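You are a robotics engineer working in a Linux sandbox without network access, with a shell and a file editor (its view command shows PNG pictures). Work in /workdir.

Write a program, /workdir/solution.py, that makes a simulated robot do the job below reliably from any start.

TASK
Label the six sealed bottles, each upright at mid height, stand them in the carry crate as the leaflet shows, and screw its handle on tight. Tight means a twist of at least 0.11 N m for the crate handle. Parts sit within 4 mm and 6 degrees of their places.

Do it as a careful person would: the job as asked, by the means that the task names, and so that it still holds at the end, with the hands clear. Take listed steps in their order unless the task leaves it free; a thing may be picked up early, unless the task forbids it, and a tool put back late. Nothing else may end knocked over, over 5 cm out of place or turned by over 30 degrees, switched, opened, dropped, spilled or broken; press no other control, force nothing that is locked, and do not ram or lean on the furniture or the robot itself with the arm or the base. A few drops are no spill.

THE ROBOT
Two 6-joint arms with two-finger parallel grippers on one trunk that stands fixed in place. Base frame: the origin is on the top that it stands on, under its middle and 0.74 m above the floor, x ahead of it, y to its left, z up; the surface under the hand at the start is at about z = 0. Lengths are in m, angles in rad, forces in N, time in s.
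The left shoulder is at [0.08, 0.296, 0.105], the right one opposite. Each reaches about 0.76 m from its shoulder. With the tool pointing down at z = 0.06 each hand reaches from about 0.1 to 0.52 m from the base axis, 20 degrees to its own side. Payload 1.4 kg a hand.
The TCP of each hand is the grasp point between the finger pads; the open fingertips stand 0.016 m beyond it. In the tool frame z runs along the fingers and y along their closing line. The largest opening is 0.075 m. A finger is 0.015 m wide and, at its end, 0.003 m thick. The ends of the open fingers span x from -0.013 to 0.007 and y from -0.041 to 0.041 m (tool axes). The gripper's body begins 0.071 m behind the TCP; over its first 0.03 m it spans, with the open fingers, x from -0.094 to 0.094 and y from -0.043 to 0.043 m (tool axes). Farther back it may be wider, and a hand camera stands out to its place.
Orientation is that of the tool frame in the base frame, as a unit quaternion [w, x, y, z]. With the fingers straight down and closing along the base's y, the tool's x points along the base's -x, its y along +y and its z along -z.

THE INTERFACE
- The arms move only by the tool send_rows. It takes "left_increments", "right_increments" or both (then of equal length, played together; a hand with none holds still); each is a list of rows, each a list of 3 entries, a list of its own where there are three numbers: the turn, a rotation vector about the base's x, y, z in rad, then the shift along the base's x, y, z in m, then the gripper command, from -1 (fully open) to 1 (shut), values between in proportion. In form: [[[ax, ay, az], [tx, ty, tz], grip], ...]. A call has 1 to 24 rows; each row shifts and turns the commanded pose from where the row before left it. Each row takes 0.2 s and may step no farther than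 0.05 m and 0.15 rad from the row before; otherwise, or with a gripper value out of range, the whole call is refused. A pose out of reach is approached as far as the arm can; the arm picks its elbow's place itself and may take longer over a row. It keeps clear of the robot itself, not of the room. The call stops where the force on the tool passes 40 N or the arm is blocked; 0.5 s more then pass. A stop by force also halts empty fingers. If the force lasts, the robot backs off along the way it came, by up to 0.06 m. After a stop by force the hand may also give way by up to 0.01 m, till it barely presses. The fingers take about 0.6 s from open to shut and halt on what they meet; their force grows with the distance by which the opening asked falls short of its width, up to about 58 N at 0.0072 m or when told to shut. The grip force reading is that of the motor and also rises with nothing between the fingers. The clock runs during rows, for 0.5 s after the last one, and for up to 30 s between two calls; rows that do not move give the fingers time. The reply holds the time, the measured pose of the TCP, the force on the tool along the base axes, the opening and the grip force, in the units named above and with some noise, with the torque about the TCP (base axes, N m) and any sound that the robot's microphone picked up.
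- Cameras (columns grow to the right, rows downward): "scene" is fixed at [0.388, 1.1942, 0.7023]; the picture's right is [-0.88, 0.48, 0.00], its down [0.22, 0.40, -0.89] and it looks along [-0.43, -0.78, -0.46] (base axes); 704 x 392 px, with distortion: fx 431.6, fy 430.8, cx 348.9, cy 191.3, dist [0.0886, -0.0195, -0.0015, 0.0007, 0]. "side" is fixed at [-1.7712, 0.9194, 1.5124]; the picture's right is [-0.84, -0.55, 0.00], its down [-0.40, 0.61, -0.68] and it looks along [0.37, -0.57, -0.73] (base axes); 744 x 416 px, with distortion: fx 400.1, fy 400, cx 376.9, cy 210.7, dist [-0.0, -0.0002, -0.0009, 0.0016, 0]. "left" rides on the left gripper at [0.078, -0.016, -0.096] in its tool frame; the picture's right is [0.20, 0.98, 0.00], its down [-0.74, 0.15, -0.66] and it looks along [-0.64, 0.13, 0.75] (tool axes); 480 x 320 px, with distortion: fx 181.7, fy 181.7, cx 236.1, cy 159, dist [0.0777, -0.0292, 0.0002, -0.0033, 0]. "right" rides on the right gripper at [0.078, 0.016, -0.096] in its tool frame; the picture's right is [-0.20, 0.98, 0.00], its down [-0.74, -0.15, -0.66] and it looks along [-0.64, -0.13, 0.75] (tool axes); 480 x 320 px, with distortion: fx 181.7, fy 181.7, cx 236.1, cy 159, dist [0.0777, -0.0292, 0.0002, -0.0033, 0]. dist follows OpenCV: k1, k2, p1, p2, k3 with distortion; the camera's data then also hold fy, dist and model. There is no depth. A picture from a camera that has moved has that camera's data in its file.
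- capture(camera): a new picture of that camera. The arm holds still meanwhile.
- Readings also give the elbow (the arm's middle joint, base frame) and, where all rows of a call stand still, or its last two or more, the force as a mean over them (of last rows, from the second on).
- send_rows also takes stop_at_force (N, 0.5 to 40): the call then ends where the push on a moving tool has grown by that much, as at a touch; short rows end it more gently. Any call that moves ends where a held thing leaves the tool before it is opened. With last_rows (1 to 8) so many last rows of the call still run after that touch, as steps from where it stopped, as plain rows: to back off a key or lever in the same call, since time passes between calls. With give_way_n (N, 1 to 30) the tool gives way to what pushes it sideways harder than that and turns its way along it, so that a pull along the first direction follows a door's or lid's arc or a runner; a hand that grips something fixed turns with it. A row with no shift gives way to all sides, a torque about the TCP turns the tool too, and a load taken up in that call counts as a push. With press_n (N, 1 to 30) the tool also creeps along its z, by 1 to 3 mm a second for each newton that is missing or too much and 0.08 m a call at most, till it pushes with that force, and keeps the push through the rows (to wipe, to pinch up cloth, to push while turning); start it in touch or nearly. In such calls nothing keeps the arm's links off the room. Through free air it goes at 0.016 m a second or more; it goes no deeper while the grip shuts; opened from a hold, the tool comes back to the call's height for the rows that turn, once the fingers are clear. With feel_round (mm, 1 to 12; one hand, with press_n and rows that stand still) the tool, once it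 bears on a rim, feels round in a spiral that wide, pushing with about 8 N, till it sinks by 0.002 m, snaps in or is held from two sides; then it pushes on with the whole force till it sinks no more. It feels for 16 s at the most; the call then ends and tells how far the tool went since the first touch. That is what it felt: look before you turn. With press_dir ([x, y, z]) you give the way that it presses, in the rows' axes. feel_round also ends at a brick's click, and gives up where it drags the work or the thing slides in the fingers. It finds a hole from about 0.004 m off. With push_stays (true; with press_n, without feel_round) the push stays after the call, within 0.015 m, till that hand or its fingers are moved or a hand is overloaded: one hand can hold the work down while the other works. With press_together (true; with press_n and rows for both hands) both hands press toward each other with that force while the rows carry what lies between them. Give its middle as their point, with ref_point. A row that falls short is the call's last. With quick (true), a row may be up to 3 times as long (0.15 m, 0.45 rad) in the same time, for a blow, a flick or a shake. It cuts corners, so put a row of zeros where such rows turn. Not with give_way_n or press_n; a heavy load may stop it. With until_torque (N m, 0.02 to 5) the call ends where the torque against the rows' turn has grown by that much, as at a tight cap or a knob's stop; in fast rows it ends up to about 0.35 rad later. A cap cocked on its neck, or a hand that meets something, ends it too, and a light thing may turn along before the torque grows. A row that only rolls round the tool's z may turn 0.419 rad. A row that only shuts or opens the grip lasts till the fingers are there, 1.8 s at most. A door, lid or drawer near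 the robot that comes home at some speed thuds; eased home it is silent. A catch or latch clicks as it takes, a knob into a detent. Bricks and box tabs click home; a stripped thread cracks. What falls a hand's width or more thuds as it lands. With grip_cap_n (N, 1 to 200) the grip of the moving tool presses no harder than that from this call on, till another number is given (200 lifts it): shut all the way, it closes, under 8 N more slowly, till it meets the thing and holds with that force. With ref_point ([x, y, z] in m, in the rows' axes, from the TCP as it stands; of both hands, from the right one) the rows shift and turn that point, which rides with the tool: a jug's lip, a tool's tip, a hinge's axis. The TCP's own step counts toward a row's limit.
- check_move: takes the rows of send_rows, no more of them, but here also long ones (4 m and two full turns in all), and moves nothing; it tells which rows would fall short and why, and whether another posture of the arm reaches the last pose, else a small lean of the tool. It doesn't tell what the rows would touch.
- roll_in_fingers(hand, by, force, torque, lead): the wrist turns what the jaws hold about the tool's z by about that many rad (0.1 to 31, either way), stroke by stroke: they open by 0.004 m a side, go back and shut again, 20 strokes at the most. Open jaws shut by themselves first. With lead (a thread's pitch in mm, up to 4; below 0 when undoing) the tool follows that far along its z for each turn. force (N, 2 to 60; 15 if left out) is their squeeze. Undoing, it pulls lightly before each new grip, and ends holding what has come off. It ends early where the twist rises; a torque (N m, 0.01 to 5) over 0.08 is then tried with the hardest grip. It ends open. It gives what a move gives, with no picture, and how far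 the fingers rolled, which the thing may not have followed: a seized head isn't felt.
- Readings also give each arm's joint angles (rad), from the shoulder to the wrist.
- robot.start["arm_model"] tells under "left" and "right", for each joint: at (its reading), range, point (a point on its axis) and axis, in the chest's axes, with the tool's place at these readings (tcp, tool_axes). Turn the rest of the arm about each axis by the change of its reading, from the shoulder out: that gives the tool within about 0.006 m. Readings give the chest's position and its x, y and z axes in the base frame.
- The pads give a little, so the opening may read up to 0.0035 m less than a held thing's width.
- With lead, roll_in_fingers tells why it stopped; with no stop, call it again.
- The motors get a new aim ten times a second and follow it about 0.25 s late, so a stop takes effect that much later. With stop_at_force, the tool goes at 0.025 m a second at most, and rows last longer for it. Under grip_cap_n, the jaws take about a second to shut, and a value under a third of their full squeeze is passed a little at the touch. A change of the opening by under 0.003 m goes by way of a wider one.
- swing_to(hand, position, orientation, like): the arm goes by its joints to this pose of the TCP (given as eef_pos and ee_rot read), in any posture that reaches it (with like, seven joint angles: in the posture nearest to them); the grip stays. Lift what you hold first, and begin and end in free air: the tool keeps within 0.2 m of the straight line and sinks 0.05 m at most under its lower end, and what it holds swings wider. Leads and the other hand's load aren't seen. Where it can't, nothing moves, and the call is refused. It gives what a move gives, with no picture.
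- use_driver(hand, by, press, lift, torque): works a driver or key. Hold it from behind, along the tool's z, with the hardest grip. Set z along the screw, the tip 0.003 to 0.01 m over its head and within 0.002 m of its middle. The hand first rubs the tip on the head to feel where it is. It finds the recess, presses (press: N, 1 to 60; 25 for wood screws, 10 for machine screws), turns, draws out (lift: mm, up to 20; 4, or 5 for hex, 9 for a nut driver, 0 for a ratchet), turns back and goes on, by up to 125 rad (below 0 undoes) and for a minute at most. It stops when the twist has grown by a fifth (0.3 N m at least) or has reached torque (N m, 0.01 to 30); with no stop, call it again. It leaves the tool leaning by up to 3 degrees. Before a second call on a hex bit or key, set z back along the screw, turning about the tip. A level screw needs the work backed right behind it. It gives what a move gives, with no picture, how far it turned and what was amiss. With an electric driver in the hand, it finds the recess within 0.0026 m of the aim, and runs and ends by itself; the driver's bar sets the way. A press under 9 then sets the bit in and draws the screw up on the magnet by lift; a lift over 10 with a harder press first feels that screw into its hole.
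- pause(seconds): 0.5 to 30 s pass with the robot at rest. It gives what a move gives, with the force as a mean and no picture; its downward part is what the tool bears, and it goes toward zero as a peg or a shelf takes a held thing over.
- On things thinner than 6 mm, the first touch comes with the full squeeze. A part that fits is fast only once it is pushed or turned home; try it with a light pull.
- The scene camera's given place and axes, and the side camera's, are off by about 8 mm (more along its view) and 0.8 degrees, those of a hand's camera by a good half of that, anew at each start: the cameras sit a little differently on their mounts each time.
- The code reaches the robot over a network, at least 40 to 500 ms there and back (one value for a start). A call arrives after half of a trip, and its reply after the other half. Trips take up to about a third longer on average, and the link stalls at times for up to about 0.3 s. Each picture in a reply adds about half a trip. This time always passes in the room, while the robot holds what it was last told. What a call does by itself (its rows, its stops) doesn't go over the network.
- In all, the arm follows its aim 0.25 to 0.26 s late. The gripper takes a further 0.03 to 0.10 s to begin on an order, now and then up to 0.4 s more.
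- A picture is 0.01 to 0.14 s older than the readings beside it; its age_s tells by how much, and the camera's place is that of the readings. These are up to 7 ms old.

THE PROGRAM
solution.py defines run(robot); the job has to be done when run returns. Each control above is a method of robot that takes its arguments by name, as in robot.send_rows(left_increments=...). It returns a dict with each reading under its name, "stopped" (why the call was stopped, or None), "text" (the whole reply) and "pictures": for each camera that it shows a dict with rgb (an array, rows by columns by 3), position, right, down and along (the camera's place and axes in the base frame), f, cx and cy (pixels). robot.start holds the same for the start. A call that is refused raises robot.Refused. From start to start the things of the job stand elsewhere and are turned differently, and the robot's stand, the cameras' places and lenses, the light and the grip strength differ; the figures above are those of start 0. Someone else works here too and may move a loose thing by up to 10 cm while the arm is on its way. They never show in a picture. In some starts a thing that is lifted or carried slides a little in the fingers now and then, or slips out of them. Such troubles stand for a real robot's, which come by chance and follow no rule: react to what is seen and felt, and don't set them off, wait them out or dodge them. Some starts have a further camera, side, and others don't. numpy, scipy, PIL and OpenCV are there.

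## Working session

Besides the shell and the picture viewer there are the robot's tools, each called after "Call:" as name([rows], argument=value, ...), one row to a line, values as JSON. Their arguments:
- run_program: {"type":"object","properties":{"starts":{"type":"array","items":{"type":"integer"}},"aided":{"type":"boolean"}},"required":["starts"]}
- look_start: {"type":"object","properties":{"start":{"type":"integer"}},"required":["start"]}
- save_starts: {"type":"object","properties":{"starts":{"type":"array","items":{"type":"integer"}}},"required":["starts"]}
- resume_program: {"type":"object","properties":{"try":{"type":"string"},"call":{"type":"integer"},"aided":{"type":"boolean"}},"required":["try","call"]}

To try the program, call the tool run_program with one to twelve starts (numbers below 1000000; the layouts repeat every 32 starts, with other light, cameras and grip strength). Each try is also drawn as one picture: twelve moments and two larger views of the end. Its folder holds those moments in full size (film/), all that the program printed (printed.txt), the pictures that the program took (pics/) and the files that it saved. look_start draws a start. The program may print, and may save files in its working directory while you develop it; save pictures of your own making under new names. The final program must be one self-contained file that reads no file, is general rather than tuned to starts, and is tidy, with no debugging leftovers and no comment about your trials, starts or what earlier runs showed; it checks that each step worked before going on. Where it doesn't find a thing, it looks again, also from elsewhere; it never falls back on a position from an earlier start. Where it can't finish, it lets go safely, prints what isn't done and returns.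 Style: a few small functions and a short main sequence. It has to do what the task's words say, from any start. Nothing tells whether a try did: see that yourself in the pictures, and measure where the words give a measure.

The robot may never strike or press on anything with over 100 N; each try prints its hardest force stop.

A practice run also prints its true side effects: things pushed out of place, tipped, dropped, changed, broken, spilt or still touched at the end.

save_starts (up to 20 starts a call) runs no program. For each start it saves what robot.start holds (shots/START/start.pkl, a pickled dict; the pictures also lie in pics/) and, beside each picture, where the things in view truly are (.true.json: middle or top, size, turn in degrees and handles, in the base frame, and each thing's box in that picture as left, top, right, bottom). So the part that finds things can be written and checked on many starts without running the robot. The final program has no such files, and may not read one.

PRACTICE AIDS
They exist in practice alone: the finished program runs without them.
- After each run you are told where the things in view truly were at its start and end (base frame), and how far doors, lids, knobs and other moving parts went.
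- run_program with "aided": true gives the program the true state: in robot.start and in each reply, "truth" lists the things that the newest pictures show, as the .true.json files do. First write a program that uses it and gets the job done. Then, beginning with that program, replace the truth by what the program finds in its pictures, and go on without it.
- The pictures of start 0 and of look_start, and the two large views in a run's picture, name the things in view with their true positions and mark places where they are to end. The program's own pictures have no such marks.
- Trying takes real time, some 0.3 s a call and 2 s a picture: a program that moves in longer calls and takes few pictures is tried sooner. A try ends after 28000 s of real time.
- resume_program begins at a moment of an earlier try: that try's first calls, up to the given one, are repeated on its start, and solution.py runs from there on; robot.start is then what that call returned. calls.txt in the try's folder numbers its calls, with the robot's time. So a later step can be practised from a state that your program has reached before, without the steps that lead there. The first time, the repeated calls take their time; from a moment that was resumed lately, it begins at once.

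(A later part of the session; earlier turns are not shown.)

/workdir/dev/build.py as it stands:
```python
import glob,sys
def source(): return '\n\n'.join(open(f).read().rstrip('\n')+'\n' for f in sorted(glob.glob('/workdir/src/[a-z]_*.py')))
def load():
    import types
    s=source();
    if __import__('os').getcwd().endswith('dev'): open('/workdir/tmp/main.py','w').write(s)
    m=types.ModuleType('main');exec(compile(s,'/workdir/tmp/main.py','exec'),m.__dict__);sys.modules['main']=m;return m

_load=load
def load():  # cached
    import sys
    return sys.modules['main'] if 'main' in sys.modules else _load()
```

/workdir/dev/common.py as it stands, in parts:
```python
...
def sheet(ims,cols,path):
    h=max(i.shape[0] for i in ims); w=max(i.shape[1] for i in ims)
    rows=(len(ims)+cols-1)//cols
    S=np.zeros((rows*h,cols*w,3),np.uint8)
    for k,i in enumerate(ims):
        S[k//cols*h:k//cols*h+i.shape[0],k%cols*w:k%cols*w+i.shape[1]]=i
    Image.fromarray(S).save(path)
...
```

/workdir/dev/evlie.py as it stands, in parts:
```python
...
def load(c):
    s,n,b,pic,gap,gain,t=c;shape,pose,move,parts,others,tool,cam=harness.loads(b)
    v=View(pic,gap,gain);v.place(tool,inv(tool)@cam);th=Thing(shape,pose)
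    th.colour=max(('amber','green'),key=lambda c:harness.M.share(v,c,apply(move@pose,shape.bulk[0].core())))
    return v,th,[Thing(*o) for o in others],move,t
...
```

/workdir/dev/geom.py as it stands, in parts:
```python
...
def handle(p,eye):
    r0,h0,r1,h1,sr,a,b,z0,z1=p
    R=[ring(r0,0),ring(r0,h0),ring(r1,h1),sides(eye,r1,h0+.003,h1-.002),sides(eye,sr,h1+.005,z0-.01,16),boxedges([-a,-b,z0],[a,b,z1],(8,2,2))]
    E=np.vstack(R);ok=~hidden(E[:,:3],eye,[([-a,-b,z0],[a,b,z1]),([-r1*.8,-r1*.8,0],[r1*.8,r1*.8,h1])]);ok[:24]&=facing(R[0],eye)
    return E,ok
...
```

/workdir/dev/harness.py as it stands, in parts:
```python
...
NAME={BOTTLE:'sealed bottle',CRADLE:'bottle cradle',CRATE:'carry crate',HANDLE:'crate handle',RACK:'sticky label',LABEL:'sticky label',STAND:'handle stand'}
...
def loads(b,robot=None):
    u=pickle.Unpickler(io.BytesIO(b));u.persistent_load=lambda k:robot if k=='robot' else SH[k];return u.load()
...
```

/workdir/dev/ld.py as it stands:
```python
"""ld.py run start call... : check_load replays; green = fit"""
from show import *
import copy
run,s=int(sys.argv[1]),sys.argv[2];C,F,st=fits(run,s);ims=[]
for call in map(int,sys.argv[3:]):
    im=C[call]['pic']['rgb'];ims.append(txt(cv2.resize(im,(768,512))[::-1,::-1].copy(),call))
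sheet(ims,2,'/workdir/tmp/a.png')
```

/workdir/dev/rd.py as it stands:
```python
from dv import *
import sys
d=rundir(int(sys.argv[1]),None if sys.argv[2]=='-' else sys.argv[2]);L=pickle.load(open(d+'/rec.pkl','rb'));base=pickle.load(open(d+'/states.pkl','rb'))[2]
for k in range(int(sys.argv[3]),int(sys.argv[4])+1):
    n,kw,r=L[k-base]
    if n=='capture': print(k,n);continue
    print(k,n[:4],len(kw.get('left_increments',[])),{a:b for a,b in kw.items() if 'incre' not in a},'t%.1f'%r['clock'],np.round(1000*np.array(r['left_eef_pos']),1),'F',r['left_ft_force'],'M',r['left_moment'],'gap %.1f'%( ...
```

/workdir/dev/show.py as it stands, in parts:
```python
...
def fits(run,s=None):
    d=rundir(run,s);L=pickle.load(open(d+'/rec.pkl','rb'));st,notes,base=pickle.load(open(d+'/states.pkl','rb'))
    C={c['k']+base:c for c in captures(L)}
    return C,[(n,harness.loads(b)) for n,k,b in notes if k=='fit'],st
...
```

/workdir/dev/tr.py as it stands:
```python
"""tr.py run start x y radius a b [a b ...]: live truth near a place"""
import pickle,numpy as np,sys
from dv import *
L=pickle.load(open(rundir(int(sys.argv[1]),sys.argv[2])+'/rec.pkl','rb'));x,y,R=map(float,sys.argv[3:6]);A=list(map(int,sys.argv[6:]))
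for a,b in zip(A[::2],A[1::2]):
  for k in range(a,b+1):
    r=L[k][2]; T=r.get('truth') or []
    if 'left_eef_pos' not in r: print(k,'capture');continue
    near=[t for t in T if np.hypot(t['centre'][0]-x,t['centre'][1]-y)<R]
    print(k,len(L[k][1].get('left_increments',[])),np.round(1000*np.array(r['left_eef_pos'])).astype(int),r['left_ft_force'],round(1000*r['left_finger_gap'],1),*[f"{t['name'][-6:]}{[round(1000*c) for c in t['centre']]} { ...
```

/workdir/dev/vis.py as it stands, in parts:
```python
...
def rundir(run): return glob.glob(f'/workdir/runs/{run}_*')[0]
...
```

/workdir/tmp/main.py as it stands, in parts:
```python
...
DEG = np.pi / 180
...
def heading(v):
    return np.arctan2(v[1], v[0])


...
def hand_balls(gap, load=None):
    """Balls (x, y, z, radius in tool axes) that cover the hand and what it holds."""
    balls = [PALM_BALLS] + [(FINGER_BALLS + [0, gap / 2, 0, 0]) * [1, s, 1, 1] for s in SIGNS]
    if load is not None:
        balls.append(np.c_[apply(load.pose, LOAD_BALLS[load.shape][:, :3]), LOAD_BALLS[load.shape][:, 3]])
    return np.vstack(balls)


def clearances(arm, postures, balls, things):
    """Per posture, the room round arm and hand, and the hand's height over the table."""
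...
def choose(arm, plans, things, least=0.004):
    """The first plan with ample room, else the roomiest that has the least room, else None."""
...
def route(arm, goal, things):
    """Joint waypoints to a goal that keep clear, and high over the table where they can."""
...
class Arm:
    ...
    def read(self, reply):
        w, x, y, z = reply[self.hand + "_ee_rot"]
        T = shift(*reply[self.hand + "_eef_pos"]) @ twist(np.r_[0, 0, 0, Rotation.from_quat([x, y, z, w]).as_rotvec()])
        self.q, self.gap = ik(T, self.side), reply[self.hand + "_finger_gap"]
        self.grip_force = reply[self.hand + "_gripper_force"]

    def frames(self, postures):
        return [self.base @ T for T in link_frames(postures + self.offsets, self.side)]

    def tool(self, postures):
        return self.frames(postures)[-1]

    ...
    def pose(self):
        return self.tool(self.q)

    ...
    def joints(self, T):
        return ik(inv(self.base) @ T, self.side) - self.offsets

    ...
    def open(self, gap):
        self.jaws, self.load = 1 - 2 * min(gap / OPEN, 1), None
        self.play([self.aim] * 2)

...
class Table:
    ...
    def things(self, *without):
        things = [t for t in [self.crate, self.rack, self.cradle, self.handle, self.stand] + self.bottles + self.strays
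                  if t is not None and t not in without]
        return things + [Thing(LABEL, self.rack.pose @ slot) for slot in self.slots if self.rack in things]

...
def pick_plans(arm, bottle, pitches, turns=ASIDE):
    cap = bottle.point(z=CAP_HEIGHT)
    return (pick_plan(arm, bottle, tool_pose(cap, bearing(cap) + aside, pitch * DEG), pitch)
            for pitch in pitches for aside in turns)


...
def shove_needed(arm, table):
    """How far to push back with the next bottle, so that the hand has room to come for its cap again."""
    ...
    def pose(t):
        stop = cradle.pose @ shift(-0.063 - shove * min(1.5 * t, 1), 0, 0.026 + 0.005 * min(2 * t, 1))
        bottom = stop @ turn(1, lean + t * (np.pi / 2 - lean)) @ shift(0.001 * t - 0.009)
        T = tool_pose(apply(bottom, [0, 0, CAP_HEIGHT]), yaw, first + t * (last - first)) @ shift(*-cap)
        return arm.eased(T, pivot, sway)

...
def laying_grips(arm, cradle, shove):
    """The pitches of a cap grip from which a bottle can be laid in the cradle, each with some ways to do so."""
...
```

View /workdir/tmp/a.png

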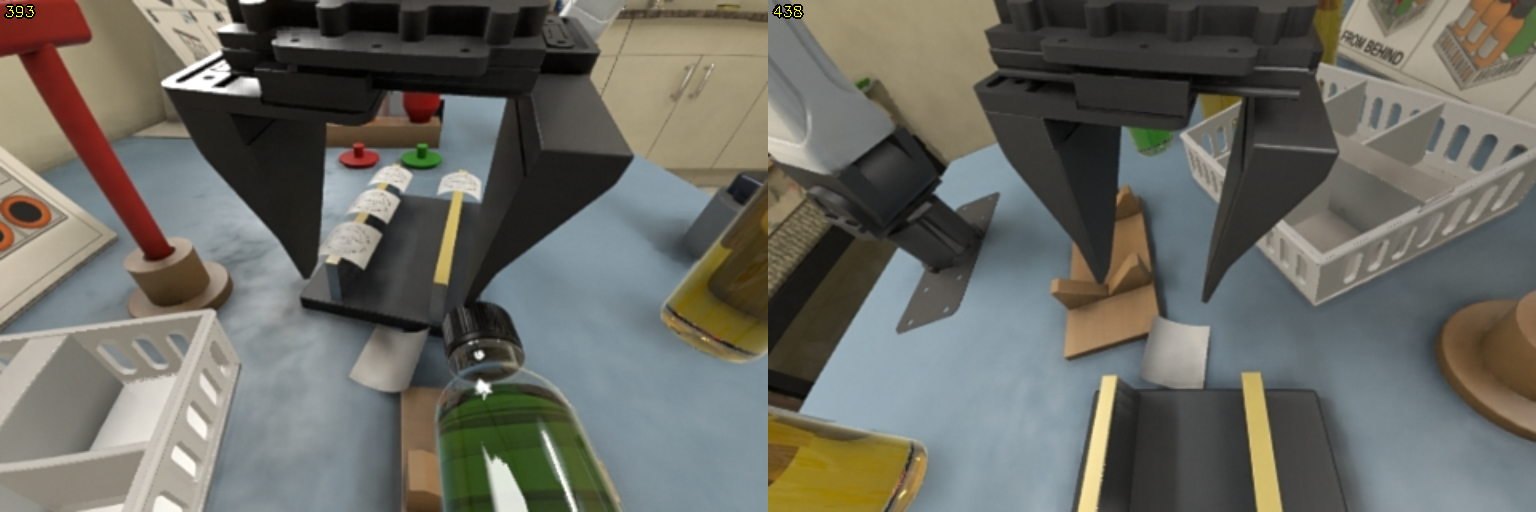

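```bash
cd /workdir/dev; python rd.py 47 64018 332 341; python tr.py 47 64018 .009 .611 .06 333 345; python rd.py 47 64018 147 151;  python ld.py 47 64018 282 333; grep -n "the grip missed\|not where it was" -B9 ../runs/047_start64021/log.txt | grep -v "share\|views 19\|fit label views\|settle\|offsets" | cut -c1-250
```

```text
332 send 24 {} t705.6 [324.1 193.9 341.8] F [-0.6, 0.9, -0.9] M [0.0, -0.01, -0.08] gap 48.1 0.0  []
333 send 20 {} t710.5 [288.   42.1  76.3] F [-4.4, 2.4, -1.4] M [-0.09, -0.05, -0.04] gap 48.1 0.0  []
334 capture
335 send 14 {} t714.6 [283.9  46.3  34.1] F [0.5, -0.9, 0.3] M [0.06, 0.03, 0.0] gap 48.1 0.0  []
336 send 11 {} t717.7 [286.5  44.6  24.5] F [2.0, 0.0, 8.5] M [0.1, -0.16, 0.0] gap 47.6 0.1  []
337 send 13 {} t721.2 [285.4  46.   34.1] F [-1.4, 1.5, -0.9] M [-0.01, -0.04, 0.01] gap 47.9 0.0  []
338 send 2 {} t722.4 [285.5  46.6  29.8] F [0.6, -0.5, 0.0] M [0.07, 0.09, 0.02] gap 47.9 0.0  []
339 send 2 {} t723.8 [284.8  46.2  26. ] F [0.7, -0.2, 1.1] M [0.04, 0.05, 0.02] gap 47.9 0.1  []
340 send 1 {'grip_cap_n': 5} t727.6 [284.3  45.9  25.9] F [-0.2, 0.8, 0.9] M [-0.03, 0.03, 0.0] gap 0.0 10.1  []
341 send 3 {} t729.1 [284.2  45.9  25.9] F [0.7, 0.3, 0.7] M [0.03, -0.01, -0.02] gap 0.0 10.6  []
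333 20 [288  42  76] [-4.4, 2.4, -1.4] 48.1  label[9, 611, 4] 100/180
334 capture
335 14 [284  46  34] [0.5, -0.9, 0.3] 48.1  label[9, 611, 4] 100/180
336 11 [286  45  24] [2.0, 0.0, 8.5] 47.6  label[9, 611, 4] 100/180
337 13 [285  46  34] [-1.4, 1.5, -0.9] 47.9  label[9, 611, 4] 100/180
338 2 [286  47  30] [0.6, -0.5, 0.0] 47.9  label[9, 611, 4] 100/180
339 2 [285  46  26] [0.7, -0.2, 1.1] 47.9  label[9, 611, 4] 100/180
340 1 [284  46  26] [-0.2, 0.8, 0.9] 0.0  label[9, 611, 4] 100/180
341 3 [284  46  26] [0.7, 0.3, 0.7] 0.0  label[9, 611, 4] 100/180
342 capture
343 capture
147 send 10 {} t305.8 [ -1.9 517.9  60.7] F [0.1, 0.2, -1.1] M [0.02, 0.05, 0.0] gap 36.5 5.1  []
148 send 24 {} t311.7 [241.1 518.6 342.5] F [-1.4, 0.7, -3.6] M [0.05, -0.07, -0.07] gap 36.5 5.5  []
149 send 22 {} t317.0 [ 15.2 513.3 122.3] F [0.0, -0.4, 1.3] M [-0.03, -0.01, 0.01] gap 36.5 5.9  []
150 send 14 {} t318.7 [ 16.1 515.9  91.9] F [0.8, 0.3, -0.2] M [0.02, 0.01, 0.03] gap 36.5 5.8 stopped in row 5 (left hand): the arm was blocked (forearm on something outside); the commanded pose is now the measured one []
151 send 4 {} t320.4 [ 16.1 515.9  91.9] F [0.3, -0.5, 0.1] M [-0.01, 0.0, -0.02] gap 36.5 5.9  []
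89-   LABELS [([258, 66, 16], 180, -2.0)]
90-[170 t255] inspect_hint
91-   172 read [268.  64.  12.] False [([0.258, 0.066, 0.016], 180, -2.0), ([0.231, 0.013, 0.042], 0, 180.0), ([0.298, 0.068, 0.042], 0, 180.0), ([0.297, 0.013, 0.042], 0, 180.0)]
92-   174 read [268.  64.  12.] (array([261.4,  65.8,  17.5]), 165, -5) [([0.258, 0.066, 0.016], 180, -2.0), ([0.231, 0.013, 0.042], 0, 180.0), ([0.298, 0.068, 0.042], 0, 180.0), ([0.297, 0.013, 0.042], 0, 180.0)]
93-[174 t279] shift_label
94-[174 t279] pinch_label
96-   179 sink 0.028 0.0122
98:   184 PRINT setback: the grip missed
--
178-[328 t588] pick_up
179-   331 fit bottle views 1 move [-0.7 -0.1  1.4] rot [0.4 0.  0. ] hits 0.70 err [4.6 0.8] z 79.0 tilt 0 yaw -0.0/-84.0
181-   337 gap 32.1 > 32.1
182-[337 t608] lay_in_cradle r 0.27 az 22
183-   339 load [ 0.6  1.  -2.5] [-0.4 -0.5  0. ] err [0.5 2.2] z 125.0 tilt 27 yaw -112.0/165.0
184-   339 fit cradle views 1 move [-2.7 -1.7  0.4] rot [-0.1  0.  -0.4] hits 0.52 err [-0.3 -0.4] z 18.0 tilt 0 yaw -91.0/-90.0
186-[346 t630] pinch_label
187:   349 PRINT setback: a fallen label is not where it wasTraceback (most recent call last):
  File "/workdir/dev/tr.py", line 7, in <module>
    r=L[k][2]; T=r.get('truth') or []
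      ~^^^
IndexError: list index out of range
Traceback (most recent call last):
  File "/workdir/dev/ld.py", line 6, in <module>
    im=C[call]['pic']['rgb'];ims.append(txt(cv2.resize(im,(768,512))[::-1,::-1].copy(),call))
       ~^^^^^^
KeyError: 333
```

View /workdir/tmp/a.png

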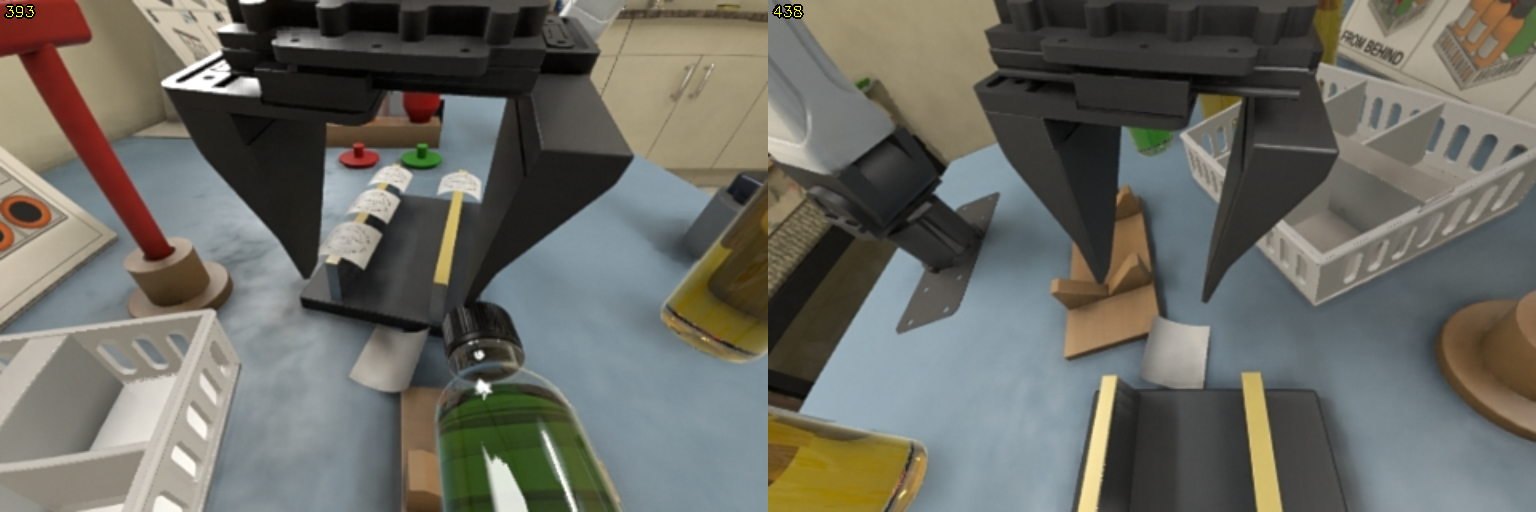

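```bash
cd /workdir/dev; cat > ld2.py <<'E'
"""ld2.py run start:call ... raw pictures, nearest capture at or before call"""
from show import *
run=int(sys.argv[1]);ims=[];cache={}
for a in sys.argv[2:]:
    s,call=a.split(':');call=int(call)
    if s not in cache: cache[s]=fits(run,s)[0]
    C=cache[s];call=max(k for k in C if k<=call)
    ims.append(txt(cv2.resize(C[call]['pic']['rgb'],(660,440))[::-1,::-1].copy(),f'{s}:{call}'))
sheet(ims,3 if len(ims)>4 else 2,'/workdir/tmp/a.png')
E
python ld2.py 47 64018:282 64018:334 64018:149 64021:174 64021:177 64021:349; python rd.py 47 64021 175 184; python tr.py 47 64021 .258 .066 .03 183 186;  grep -n "^\[3[0-4]. \|read" ../runs/047_start64021/log.txt | cut -c1-250 | tail -8; cat show.py
```

```text
175 send 16 {} t285.9 [250.4  54.2  90.8] F [0.9, 0.1, 1.7] M [0.03, 0.11, -0.08] gap 50.8 0.0  []
176 capture
177 send 14 {} t289.4 [246.   56.9  45.3] F [-0.6, 0.6, -0.5] M [0.0, -0.02, -0.01] gap 50.8 0.1  []
178 send 12 {} t292.4 [245.7  58.   45.9] F [0.7, 1.1, -0.9] M [0.01, -0.04, -0.02] gap 50.8 0.0  []
179 send 11 {} t295.2 [246.   57.5  34.4] F [-0.6, 0.3, 10.9] M [0.35, 0.15, 0.11] gap 50.9 0.1  []
180 send 13 {} t298.3 [245.7  57.7  46.4] F [0.1, -0.3, -0.2] M [0.01, -0.03, 0.03] gap 50.8 0.0  []
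181 send 3 {} t299.5 [245.9  56.9  40.5] F [0.0, -0.3, 1.1] M [0.04, 0.07, -0.01] gap 50.8 0.0  []
182 send 2 {} t300.5 [246.1  57.6  36.3] F [0.6, -0.4, 1.6] M [0.09, 0.09, 0.04] gap 50.8 0.3  []
183 send 1 {'grip_cap_n': 5} t304.3 [246.4  57.3  34.4] F [-0.8, 0.5, 1.0] M [0.04, 0.06, -0.03] gap 0.0 20.6  []
184 send 3 {} t305.4 [246.6  57.5  34.3] F [-0.4, 0.2, 0.7] M [0.01, 0.02, 0.01] gap 0.0 20.6  []
183 1 [246  57  34] [-0.8, 0.5, 1.0] 0.0  label[257, 52, 16] 2/170
184 3 [247  58  34] [-0.4, 0.2, 0.7] 0.0  label[257, 52, 16] 2/169
185 4 [246  58  34] [0.3, -0.7, 0.8] 0.0  label[257, 52, 16] 2/169
186 2 [247  58  34] [-0.7, 0.1, 1.6] 11.8  label[256, 53, 17] 1/166
167:   310 read [ 66.1 572.1   0. ] (array([ 42.9, 566.8,   8.3]), 1, -233) [([0.042, 0.564, 0.004], 0, 128.0)]
168:[310 t550] shift_label
169:[310 t550] pinch_label
176:[326 t586] inspect_hint
177:   328 read [ 13.7 515.8   0. ] (array([ 12.4, 513.3,   7.9]), 1, 51) [([0.012, 0.51, 0.004], 0, 51.0)]
178:[328 t588] pick_up
182:[337 t608] lay_in_cradle r 0.27 az 22
186:[346 t630] pinch_label
"""show.py run start call... : overlay of fitted edges (magenta=prior, green=fit)"""
import harness,sys,build
build.load=lambda:harness.M
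from dv import *
def fits(run,s=None):
    d=rundir(run,s);L=pickle.load(open(d+'/rec.pkl','rb'));st,notes,base=pickle.load(open(d+'/states.pkl','rb'))
    C={c['k']+base:c for c in captures(L)}
    return C,[(n,harness.loads(b)) for n,k,b in notes if k=='fit'],st
def mkview(c,tool,pose):
    v=View(c['pic'],c['gap']);v.place(tool,inv(tool)@pose);return v
if __name__=='__main__':
    run=int(sys.argv[1]);C,F,st=fits(run,None if sys.argv[2]=='-' else sys.argv[2]);ims=[]
    sc=float(os.environ.get('SC',1.6))
    for call in map(int,sys.argv[3:]):
        f=[x for n,x in F if n==call]
        if f:
            shape,pose,move,parts,others,tool,cam=f[0];v=mkview(C[call],tool,cam);O=[harness.Thing(s,p) for s,p in others];parts=parts or [(shape,np.eye(4))]
            im=overlay(v,[carried(P,model_edges(v,parts,P,O)) for P in (pose,move@pose)][0 if os.environ.get('PR') else 1:],sc,cols=((255,0,255),(0,255,0))[0 if os.environ.get('PR') else 1:])
        else:
            im=C[call]['pic']['rgb'];im=cv2.resize(im,(int(480*sc),int(320*sc)))[::-1,::-1]
        ims.append(txt(im,call))
    sheet(ims,2 if len(ims)>1 else 1,'/workdir/tmp/a.png')
```

View /workdir/tmp/a.png

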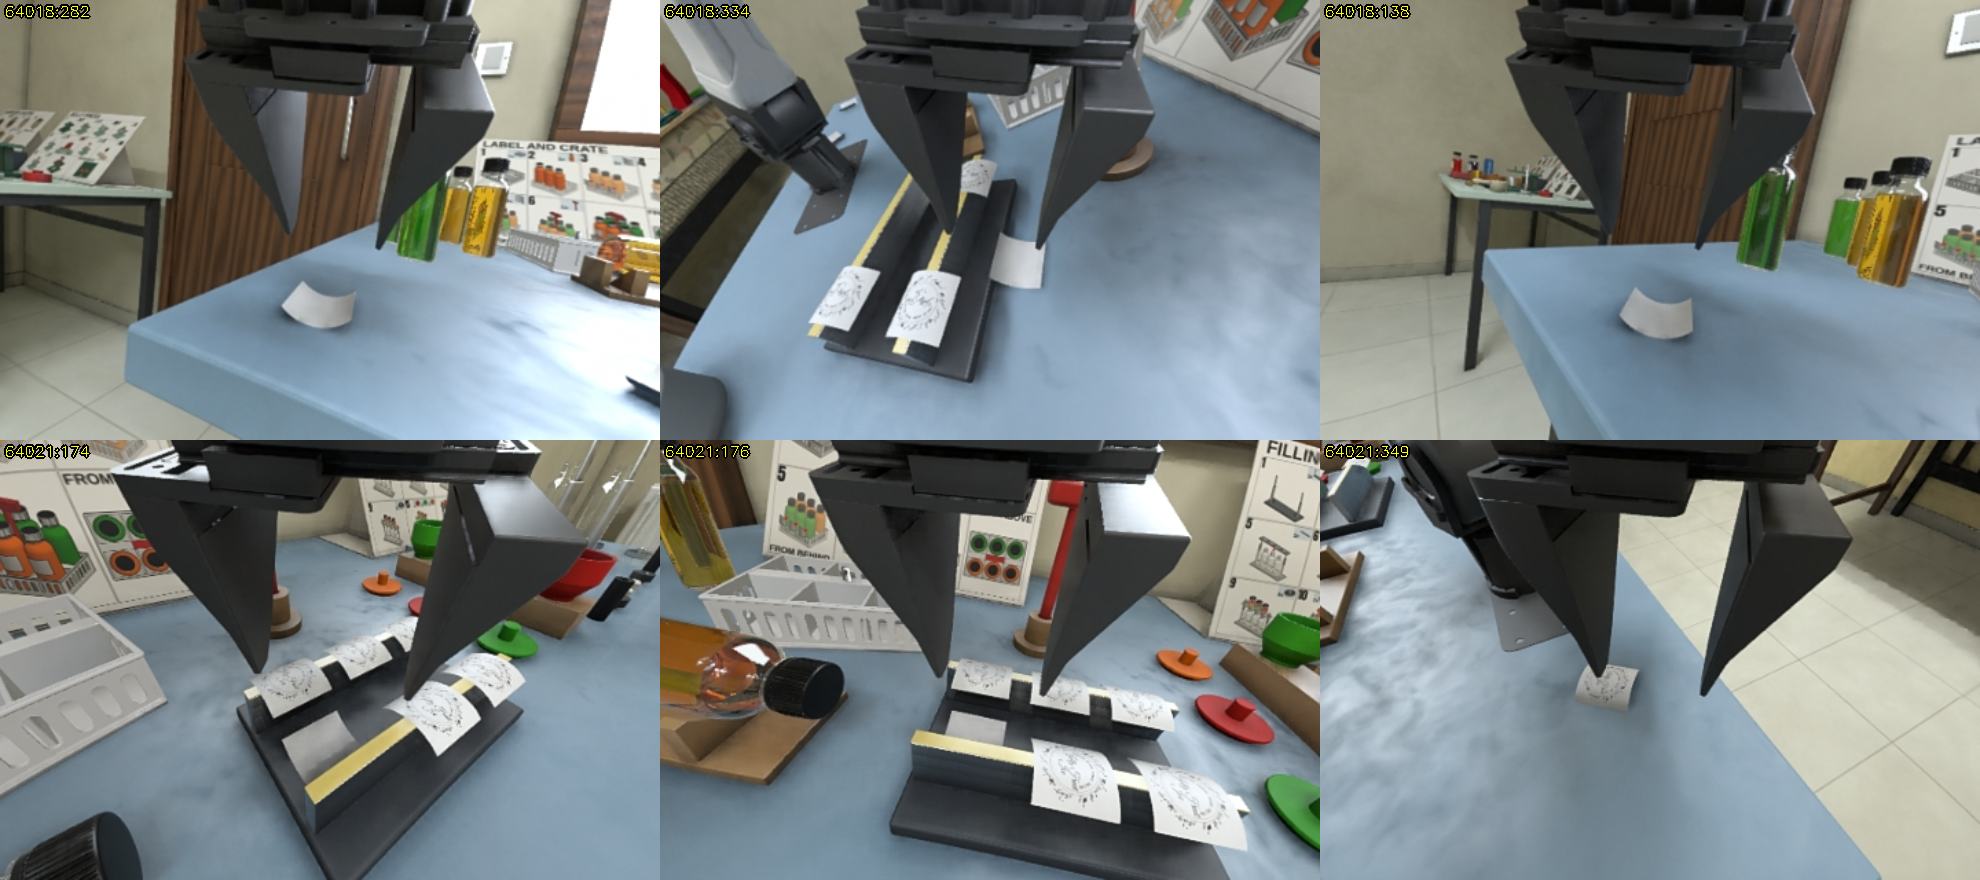

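```bash
cd /workdir/dev; cat > /tmp/q1.py <<'E'
from show import *
from harness import *
import pickle
def state(run,s,call):
    d=rundir(run,s);L=pickle.load(open(d+'/rec.pkl','rb'));st=pickle.load(open(d+'/states.pkl','rb'))[0]
    k=max(k for k in st if k<=call);arm,table=harness.loads(st[k]);r=L[call][2]
    arm.read(r);arm.aim=arm.q;return arm,table,r,L
if __name__=='__main__':
  arm,table,r,L=state(47,'64018',150)
  print(arm.q/DEG,r['left_elbow'],[1000*f[:3,3] for f in arm.frames(arm.q)],np.arccos(-arm.pose[2,2])/DEG,arm.pose[:3,2].round(2),r['text'][:400])
  arm,table,r,L=state(47,'64012',502)
  for t in table.things():
    c=clearances(arm,[arm.q],hand_balls(.048),[t])[0][0]
    if c<.03: print(NAME[t.shape],1000*t.middle,1000*c)
  print([(t['name'],t['centre'],t['yaw']) for t in L[498][2]['truth'] if 'handle' in t['name']], heading(table.handle.pose[:3,0])/DEG)
E
PYTHONPATH=$PYTHONPATH:. python /tmp/q1.py; for s in 64010 64011; do grep -B8 -A3 "no free way" ../runs/047_start$s/log.txt | grep -v "share\|views 19\|fit label views\|offsets" | cut -c1-200; done
```

```text
[-51.67  18.05 145.98  59.03 163.72 -44.92] [0.1221, 0.383, 0.3572] [array([ 73.26, 319.43, 111.1 ]), array([125.09, 384.99, 361.52]), array([201.08, 481.09, 141.04]), array([ 14.48, 515.76,  95.55])] 77.645049847813 [-0.88  0.43 -0.21] clock: 318.7
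left_eef_pos: [0.0161, 0.5159, 0.0919]
left_ee_rot: [-0.612, 0.176, 0.756, 0.152]
left_ft_force: [0.8, 0.3, -0.2]
left_moment: [0.02, 0.01, 0.03]
left_finger_gap: 0.0365
left_gripper_force: 5.8
left_joint angles: [-0.901, 0.314, 0.0, 2.548, 1.031, 2.857, -0.784]
left_elbow: [0.1221, 0.383, 0.3572]
right_eef_pos: [0.2512, -0.4116, 0.3223]
right_ee_rot: [0.346, 0.245, 0.901, -0.094]
rig
carry crate [427.71 202.44  31.  ] 9.280511627901523
sticky label [283.81  -8.2   22.25] 21.354341227058924
bottle cradle [253.97 191.7   17.5 ] 15.51647417917363
crate handle [447.41  53.3   88.  ] 5.744654951199857
sticky label [296.34 101.35   5.65] 1.5913217718981858
[('crate handle', [0.443, 0.054, 0.088], -87.0)] 101.9038431635
   408 load [-0.8  0.8 -2.9] [-0.3 -0.3  0. ] err [-0.9  1.4] z 129.0 tilt 33 yaw -131.6/-169.0
   408 fit cradle views 1 move [-3.1 -1.5  0.3] rot [-0.   0.1 -0.5] hits 0.40 err [-2.9  3.8] z 18.0 tilt 0 yaw -91.3/-91.0
   410 settle [-0.4 -0.8 -1. ] [-0.1  0.2  0.2] pitch 5
[415 t826] take_label
   420 settle [-0.1 -0.3  0.7] [-0.  -0.2 -0.2] pitch 5
   425 gap 36.7 > 36.7
FORCED stand
   425 PRINT setback: no free way
[425 t847] let_go
[427 t866] put_back
   429 load [-3.1 -0.  -1.6] [ 0.  -1.1 -0. ] err [-2.1 -0.9] z 92.0 tilt 1 yaw 169.4/170.0
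[593 t1222] inspect_hint
   595 read [412.4 130.3   0. ] False []
   597 read [412.4 130.3   0. ] False []
[597 t1225] pick_up
   599 fit bottle views 1 move [-2.8  1.1  0.8] rot [ 0.1 -0.   0. ] hits 0.58 err [0.8 3.1] z 79.0 tilt 0 yaw -0.0/68.0
   600 settle [ 0.5 -0.5  0.5] [0.1 0.1 0.2] pitch 44
   603 gap 31.8 > 31.8
[603 t1240] lay_in_cradle r 0.40 az 35
   603 PRINT setback: no free way
[603 t1240] let_go
[605 t1262] put_back
   607 load [ 3.2 -0.3 -2.4] [ 0.1  1.7 -0. ] err [-0.1  2. ] z 86.0 tilt 3 yaw -0.1/68.0
```

```bash
cd /workdir/dev; cp /tmp/q1.py st.py; cat > /tmp/q2.py <<'E'
from st import *
import main as M,time
arm,table,r,L=state(47,'64018',150)
for t in table.things():
    c=clearances(arm,[arm.q],hand_balls(.0368),[t])[0][0]
    if c<.03: print(NAME[t.shape],1000*t.middle,1000*c)
print([(t['centre']) for t in L[100][2]['truth'] if 'bottle' in t['name']])
arm,table,r,L=state(47,'64011',603)
print([(NAME[t.shape],(1000*t.middle).round().tolist()) for t in table.things()])
bare=[b for b in table.bottles if not b.labelled]
grips = laying_grips(arm, table.cradle, shove_needed(arm, table))
b=min(bare,key=lambda b:np.linalg.norm((b.middle-arm.pose[:3,3])[:2]))
pick=choose(arm, pick_plans(arm, b, grips), table.things(b));print(pick.pitch,pick.room,1000*b.middle,arm.q/DEG)
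lay=choose(arm,grips[pick.pitch],table.things(b,table.cradle));print(lay.angles,lay.room)
arm.load=pick.load;arm.gap=.032
goal=arm.joints(lay.hover);print(goal/DEG)
things=table.things(b)
print(clearances(arm,np.array([arm.aim,goal]),hand_balls(.032,arm.load),things))
print((arm.tool(np.array([arm.aim,goal]))@arm.load.pose)[:,2,2])
wu=M.way_up
def w(*a):
    t=time.time();r=wu(*a);print('way_up',r and len(r),time.time()-t);return r
M.way_up=w
route(arm,goal,things)
E
PYTHONPATH=$PYTHONPATH:. python /tmp/q2.py 2>&1 | tail -20
```

```text
[[0.253, 0.281, 0.043], [0.347, 0.465, 0.079], [0.45, 0.497, 0.079], [0.212, 0.561, 0.079], [0.312, 0.602, 0.079], [0.529, 0.549, 0.079], [0.253, 0.296, 0.018]]
[('carry crate', [362.0, 283.0, 31.0]), ('sticky label', [202.0, 53.0, 22.0]), ('bottle cradle', [197.0, 317.0, 18.0]), ('crate handle', [345.0, 56.0, 88.0]), ('handle stand', [345.0, 56.0, 20.0]), ('sealed bottle', [306.0, 439.0, 78.0]), ('sealed bottle', [150.0, 542.0, 78.0]), ('sealed bottle', [393.0, 531.0, 78.0]), ('sealed bottle', [445.0, 622.0, 78.0]), ('sealed bottle', [238.0, 516.0, 78.0]), ('sealed bottle', [16.0, 473.0, 78.0]), ('sticky label', [240.0, 1.0, 42.0])]
44 0.014 [392.62 530.99  78.5 ] [-26.29   6.28  96.05  45.45 122.41  44.3 ]
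(0.7330382858376184, 0.13962634015954636, 0.17453292519943295) 0.014
[ 42.72 -45.42 126.59  83.08 102.86 -51.8 ]
(array([0.04, 0.01]), array([0.01, 0.05]))
[1.   0.66]
way_up 5 0.18389129638671875
way_up None 5.659554719924927
way_up 5 0.17977118492126465
way_up None 5.838245391845703
way_up 3 0.014012813568115234
way_up None 5.888947248458862
Traceback (most recent call last):
  File "/tmp/q2.py", line 24, in <module>
    route(arm,goal,things)
    ~~~~~^^^^^^^^^^^^^^^^^
  File "/workdir/tmp/main.py", line 938, in route
    raise Setback("no free way")
main.Setback: no free way
```

```bash
cd /workdir/dev; cat > /tmp/q3.py <<'E'
from st import *
arm,table,r,L=state(47,'64018',150)
print([(NAME[t.shape][-6:],(1000*t.middle).round().tolist()) for t in table.things()])
for k in (130,136,150,160,170,180,190):
    print(k,[(t['name'][-6:],[round(1000*c) for c in t['centre']],t['tilt']) for t in L[k][2].get('truth') or [] if t['centre'][1]>.38])
print(L[150][2]['text'][400:])
for k in range(147,156): 
    r=L[k][2]
    if 'left_eef_pos' in r: print(k,np.array(r['left_joint angles'])/DEG,r['stopped'])
E
PYTHONPATH=$PYTHONPATH:. python /tmp/q3.py 2>&1 | tail -40; ls ../runs/047_start64018/film; grep -n "^15[01] " ../runs/047_start64018/calls.txt
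```

```text
[(' crate', [406.0, 316.0, 31.0]), (' label', [218.0, 88.0, 22.0]), ('cradle', [252.0, 295.0, 18.0]), ('handle', [398.0, 129.0, 88.0]), (' stand', [398.0, 129.0, 20.0]), ('bottle', [217.0, 565.0, 78.0]), ('bottle', [319.0, 606.0, 78.0]), ('bottle', [351.0, 465.0, 78.0]), ('bottle', [252.0, 281.0, 43.0]), ('bottle', [455.0, 496.0, 78.0]), ('bottle', [528.0, 543.0, 78.0]), (' label', [7.0, 521.0, 4.0]), (' label', [271.0, 125.0, 42.0]), (' label', [248.0, 75.0, 42.0]), (' label', [225.0, 24.0, 42.0]), (' label', [188.0, 102.0, 42.0]), (' label', [165.0, 52.0, 42.0])]
130 [(' label', [8, 518, 5], 167), ('bottle', [347, 465, 79], 0), ('bottle', [450, 497, 79], 0), ('bottle', [212, 561, 79], 0), ('bottle', [312, 602, 79], 0), ('bottle', [529, 549, 79], 0)]
136 [(' label', [7, 520, 4], 180), ('bottle', [347, 465, 79], 0), ('bottle', [450, 497, 79], 0), ('bottle', [212, 561, 79], 0), ('bottle', [312, 602, 79], 0), ('bottle', [529, 549, 79], 0)]
150 [(' label', [4, 521, 87], 60), ('bottle', [347, 465, 79], 0), ('bottle', [450, 497, 79], 0), ('bottle', [212, 561, 79], 0), ('bottle', [312, 602, 79], 0), ('bottle', [529, 549, 79], 0)]
160 [(' label', [7, 522, 4], 180), ('bottle', [347, 465, 79], 0), ('bottle', [450, 497, 79], 0), ('bottle', [212, 561, 79], 0), ('bottle', [312, 602, 79], 0), ('bottle', [529, 549, 79], 0)]
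170 [(' label', [7, 522, 4], 180), ('bottle', [347, 465, 79], 0), ('bottle', [450, 497, 79], 0), ('bottle', [212, 561, 79], 0), ('bottle', [312, 602, 79], 0), ('bottle', [529, 549, 79], 0)]
180 [(' label', [7, 522, 4], 180), ('bottle', [347, 465, 79], 0), ('bottle', [450, 497, 79], 0), ('bottle', [212, 561, 79], 0), ('bottle', [312, 602, 79], 0), ('bottle', [529, 549, 79], 0)]
190 [(' label', [7, 522, 4], 180), ('bottle', [347, 465, 79], 0), ('bottle', [450, 497, 79], 0), ('bottle', [212, 561, 79], 0), ('bottle', [312, 602, 79], 0), ('bottle', [529, 549, 79], 0)]
ht_ft_force: [-0.2, 0.3, 0.8]
right_moment: [-0.03, 0.02, -0.03]
right_finger_gap: 0.0751
right_gripper_force: 0.1
right_joint angles: [-0.525, -0.396, 0.0, 1.403, 1.4, 1.576, 0.005]
right_elbow: [-0.0116, -0.2582, 0.3495]
left joints allow a turn about the tool's z of: [0.349, -1.745]
the left forearm leant on something, up to 13 N
chest position: [-0.0002, 0.0002, 0.1049]
chest axes: [[1.0, 0.0, 0.0], [0.0, 1.0, 0.0], [0.0, 0.0, 1.0]]
stops so far: 1
stopped in row 5 (left hand): the arm was blocked (forearm on something outside); the commanded pose is now the measured one
147 [-125.88  -14.09    0.    134.82   54.37   48.41  -85.08] None
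148 [-49.62  -9.22   0.    66.58  79.53  91.21  -0.17] None
149 [-51.39  10.31   0.   145.02  67.78 163.69 -44.29] None
150 [-51.62  17.99   0.   145.99  59.07 163.69 -44.92] stopped in row 5 (left hand): the arm was blocked (forearm on something outside); the commanded pose is now the measured one
151 [-51.62  17.99   0.   145.99  59.07 163.69 -44.92] None
152 [-51.51   7.91   0.   143.7   71.79 163.58 -44.52] None
153 [-64.92 -10.03   0.    66.98  79.18  91.39  -0.69] None
154 [-126.28  -14.73    0.    134.19   55.58   48.87  -84.8 ] None
00_0s.png
01_23s.png
02_48s.png
03_104s.png
04_133s.png
05_172s.png
06_238s.png
07_298s.png
08_373s.png
09_503s.png
10_635s.png
11_730s.png
150:150 318.7 s send_rows
151:151 320.4 s send_rows
```

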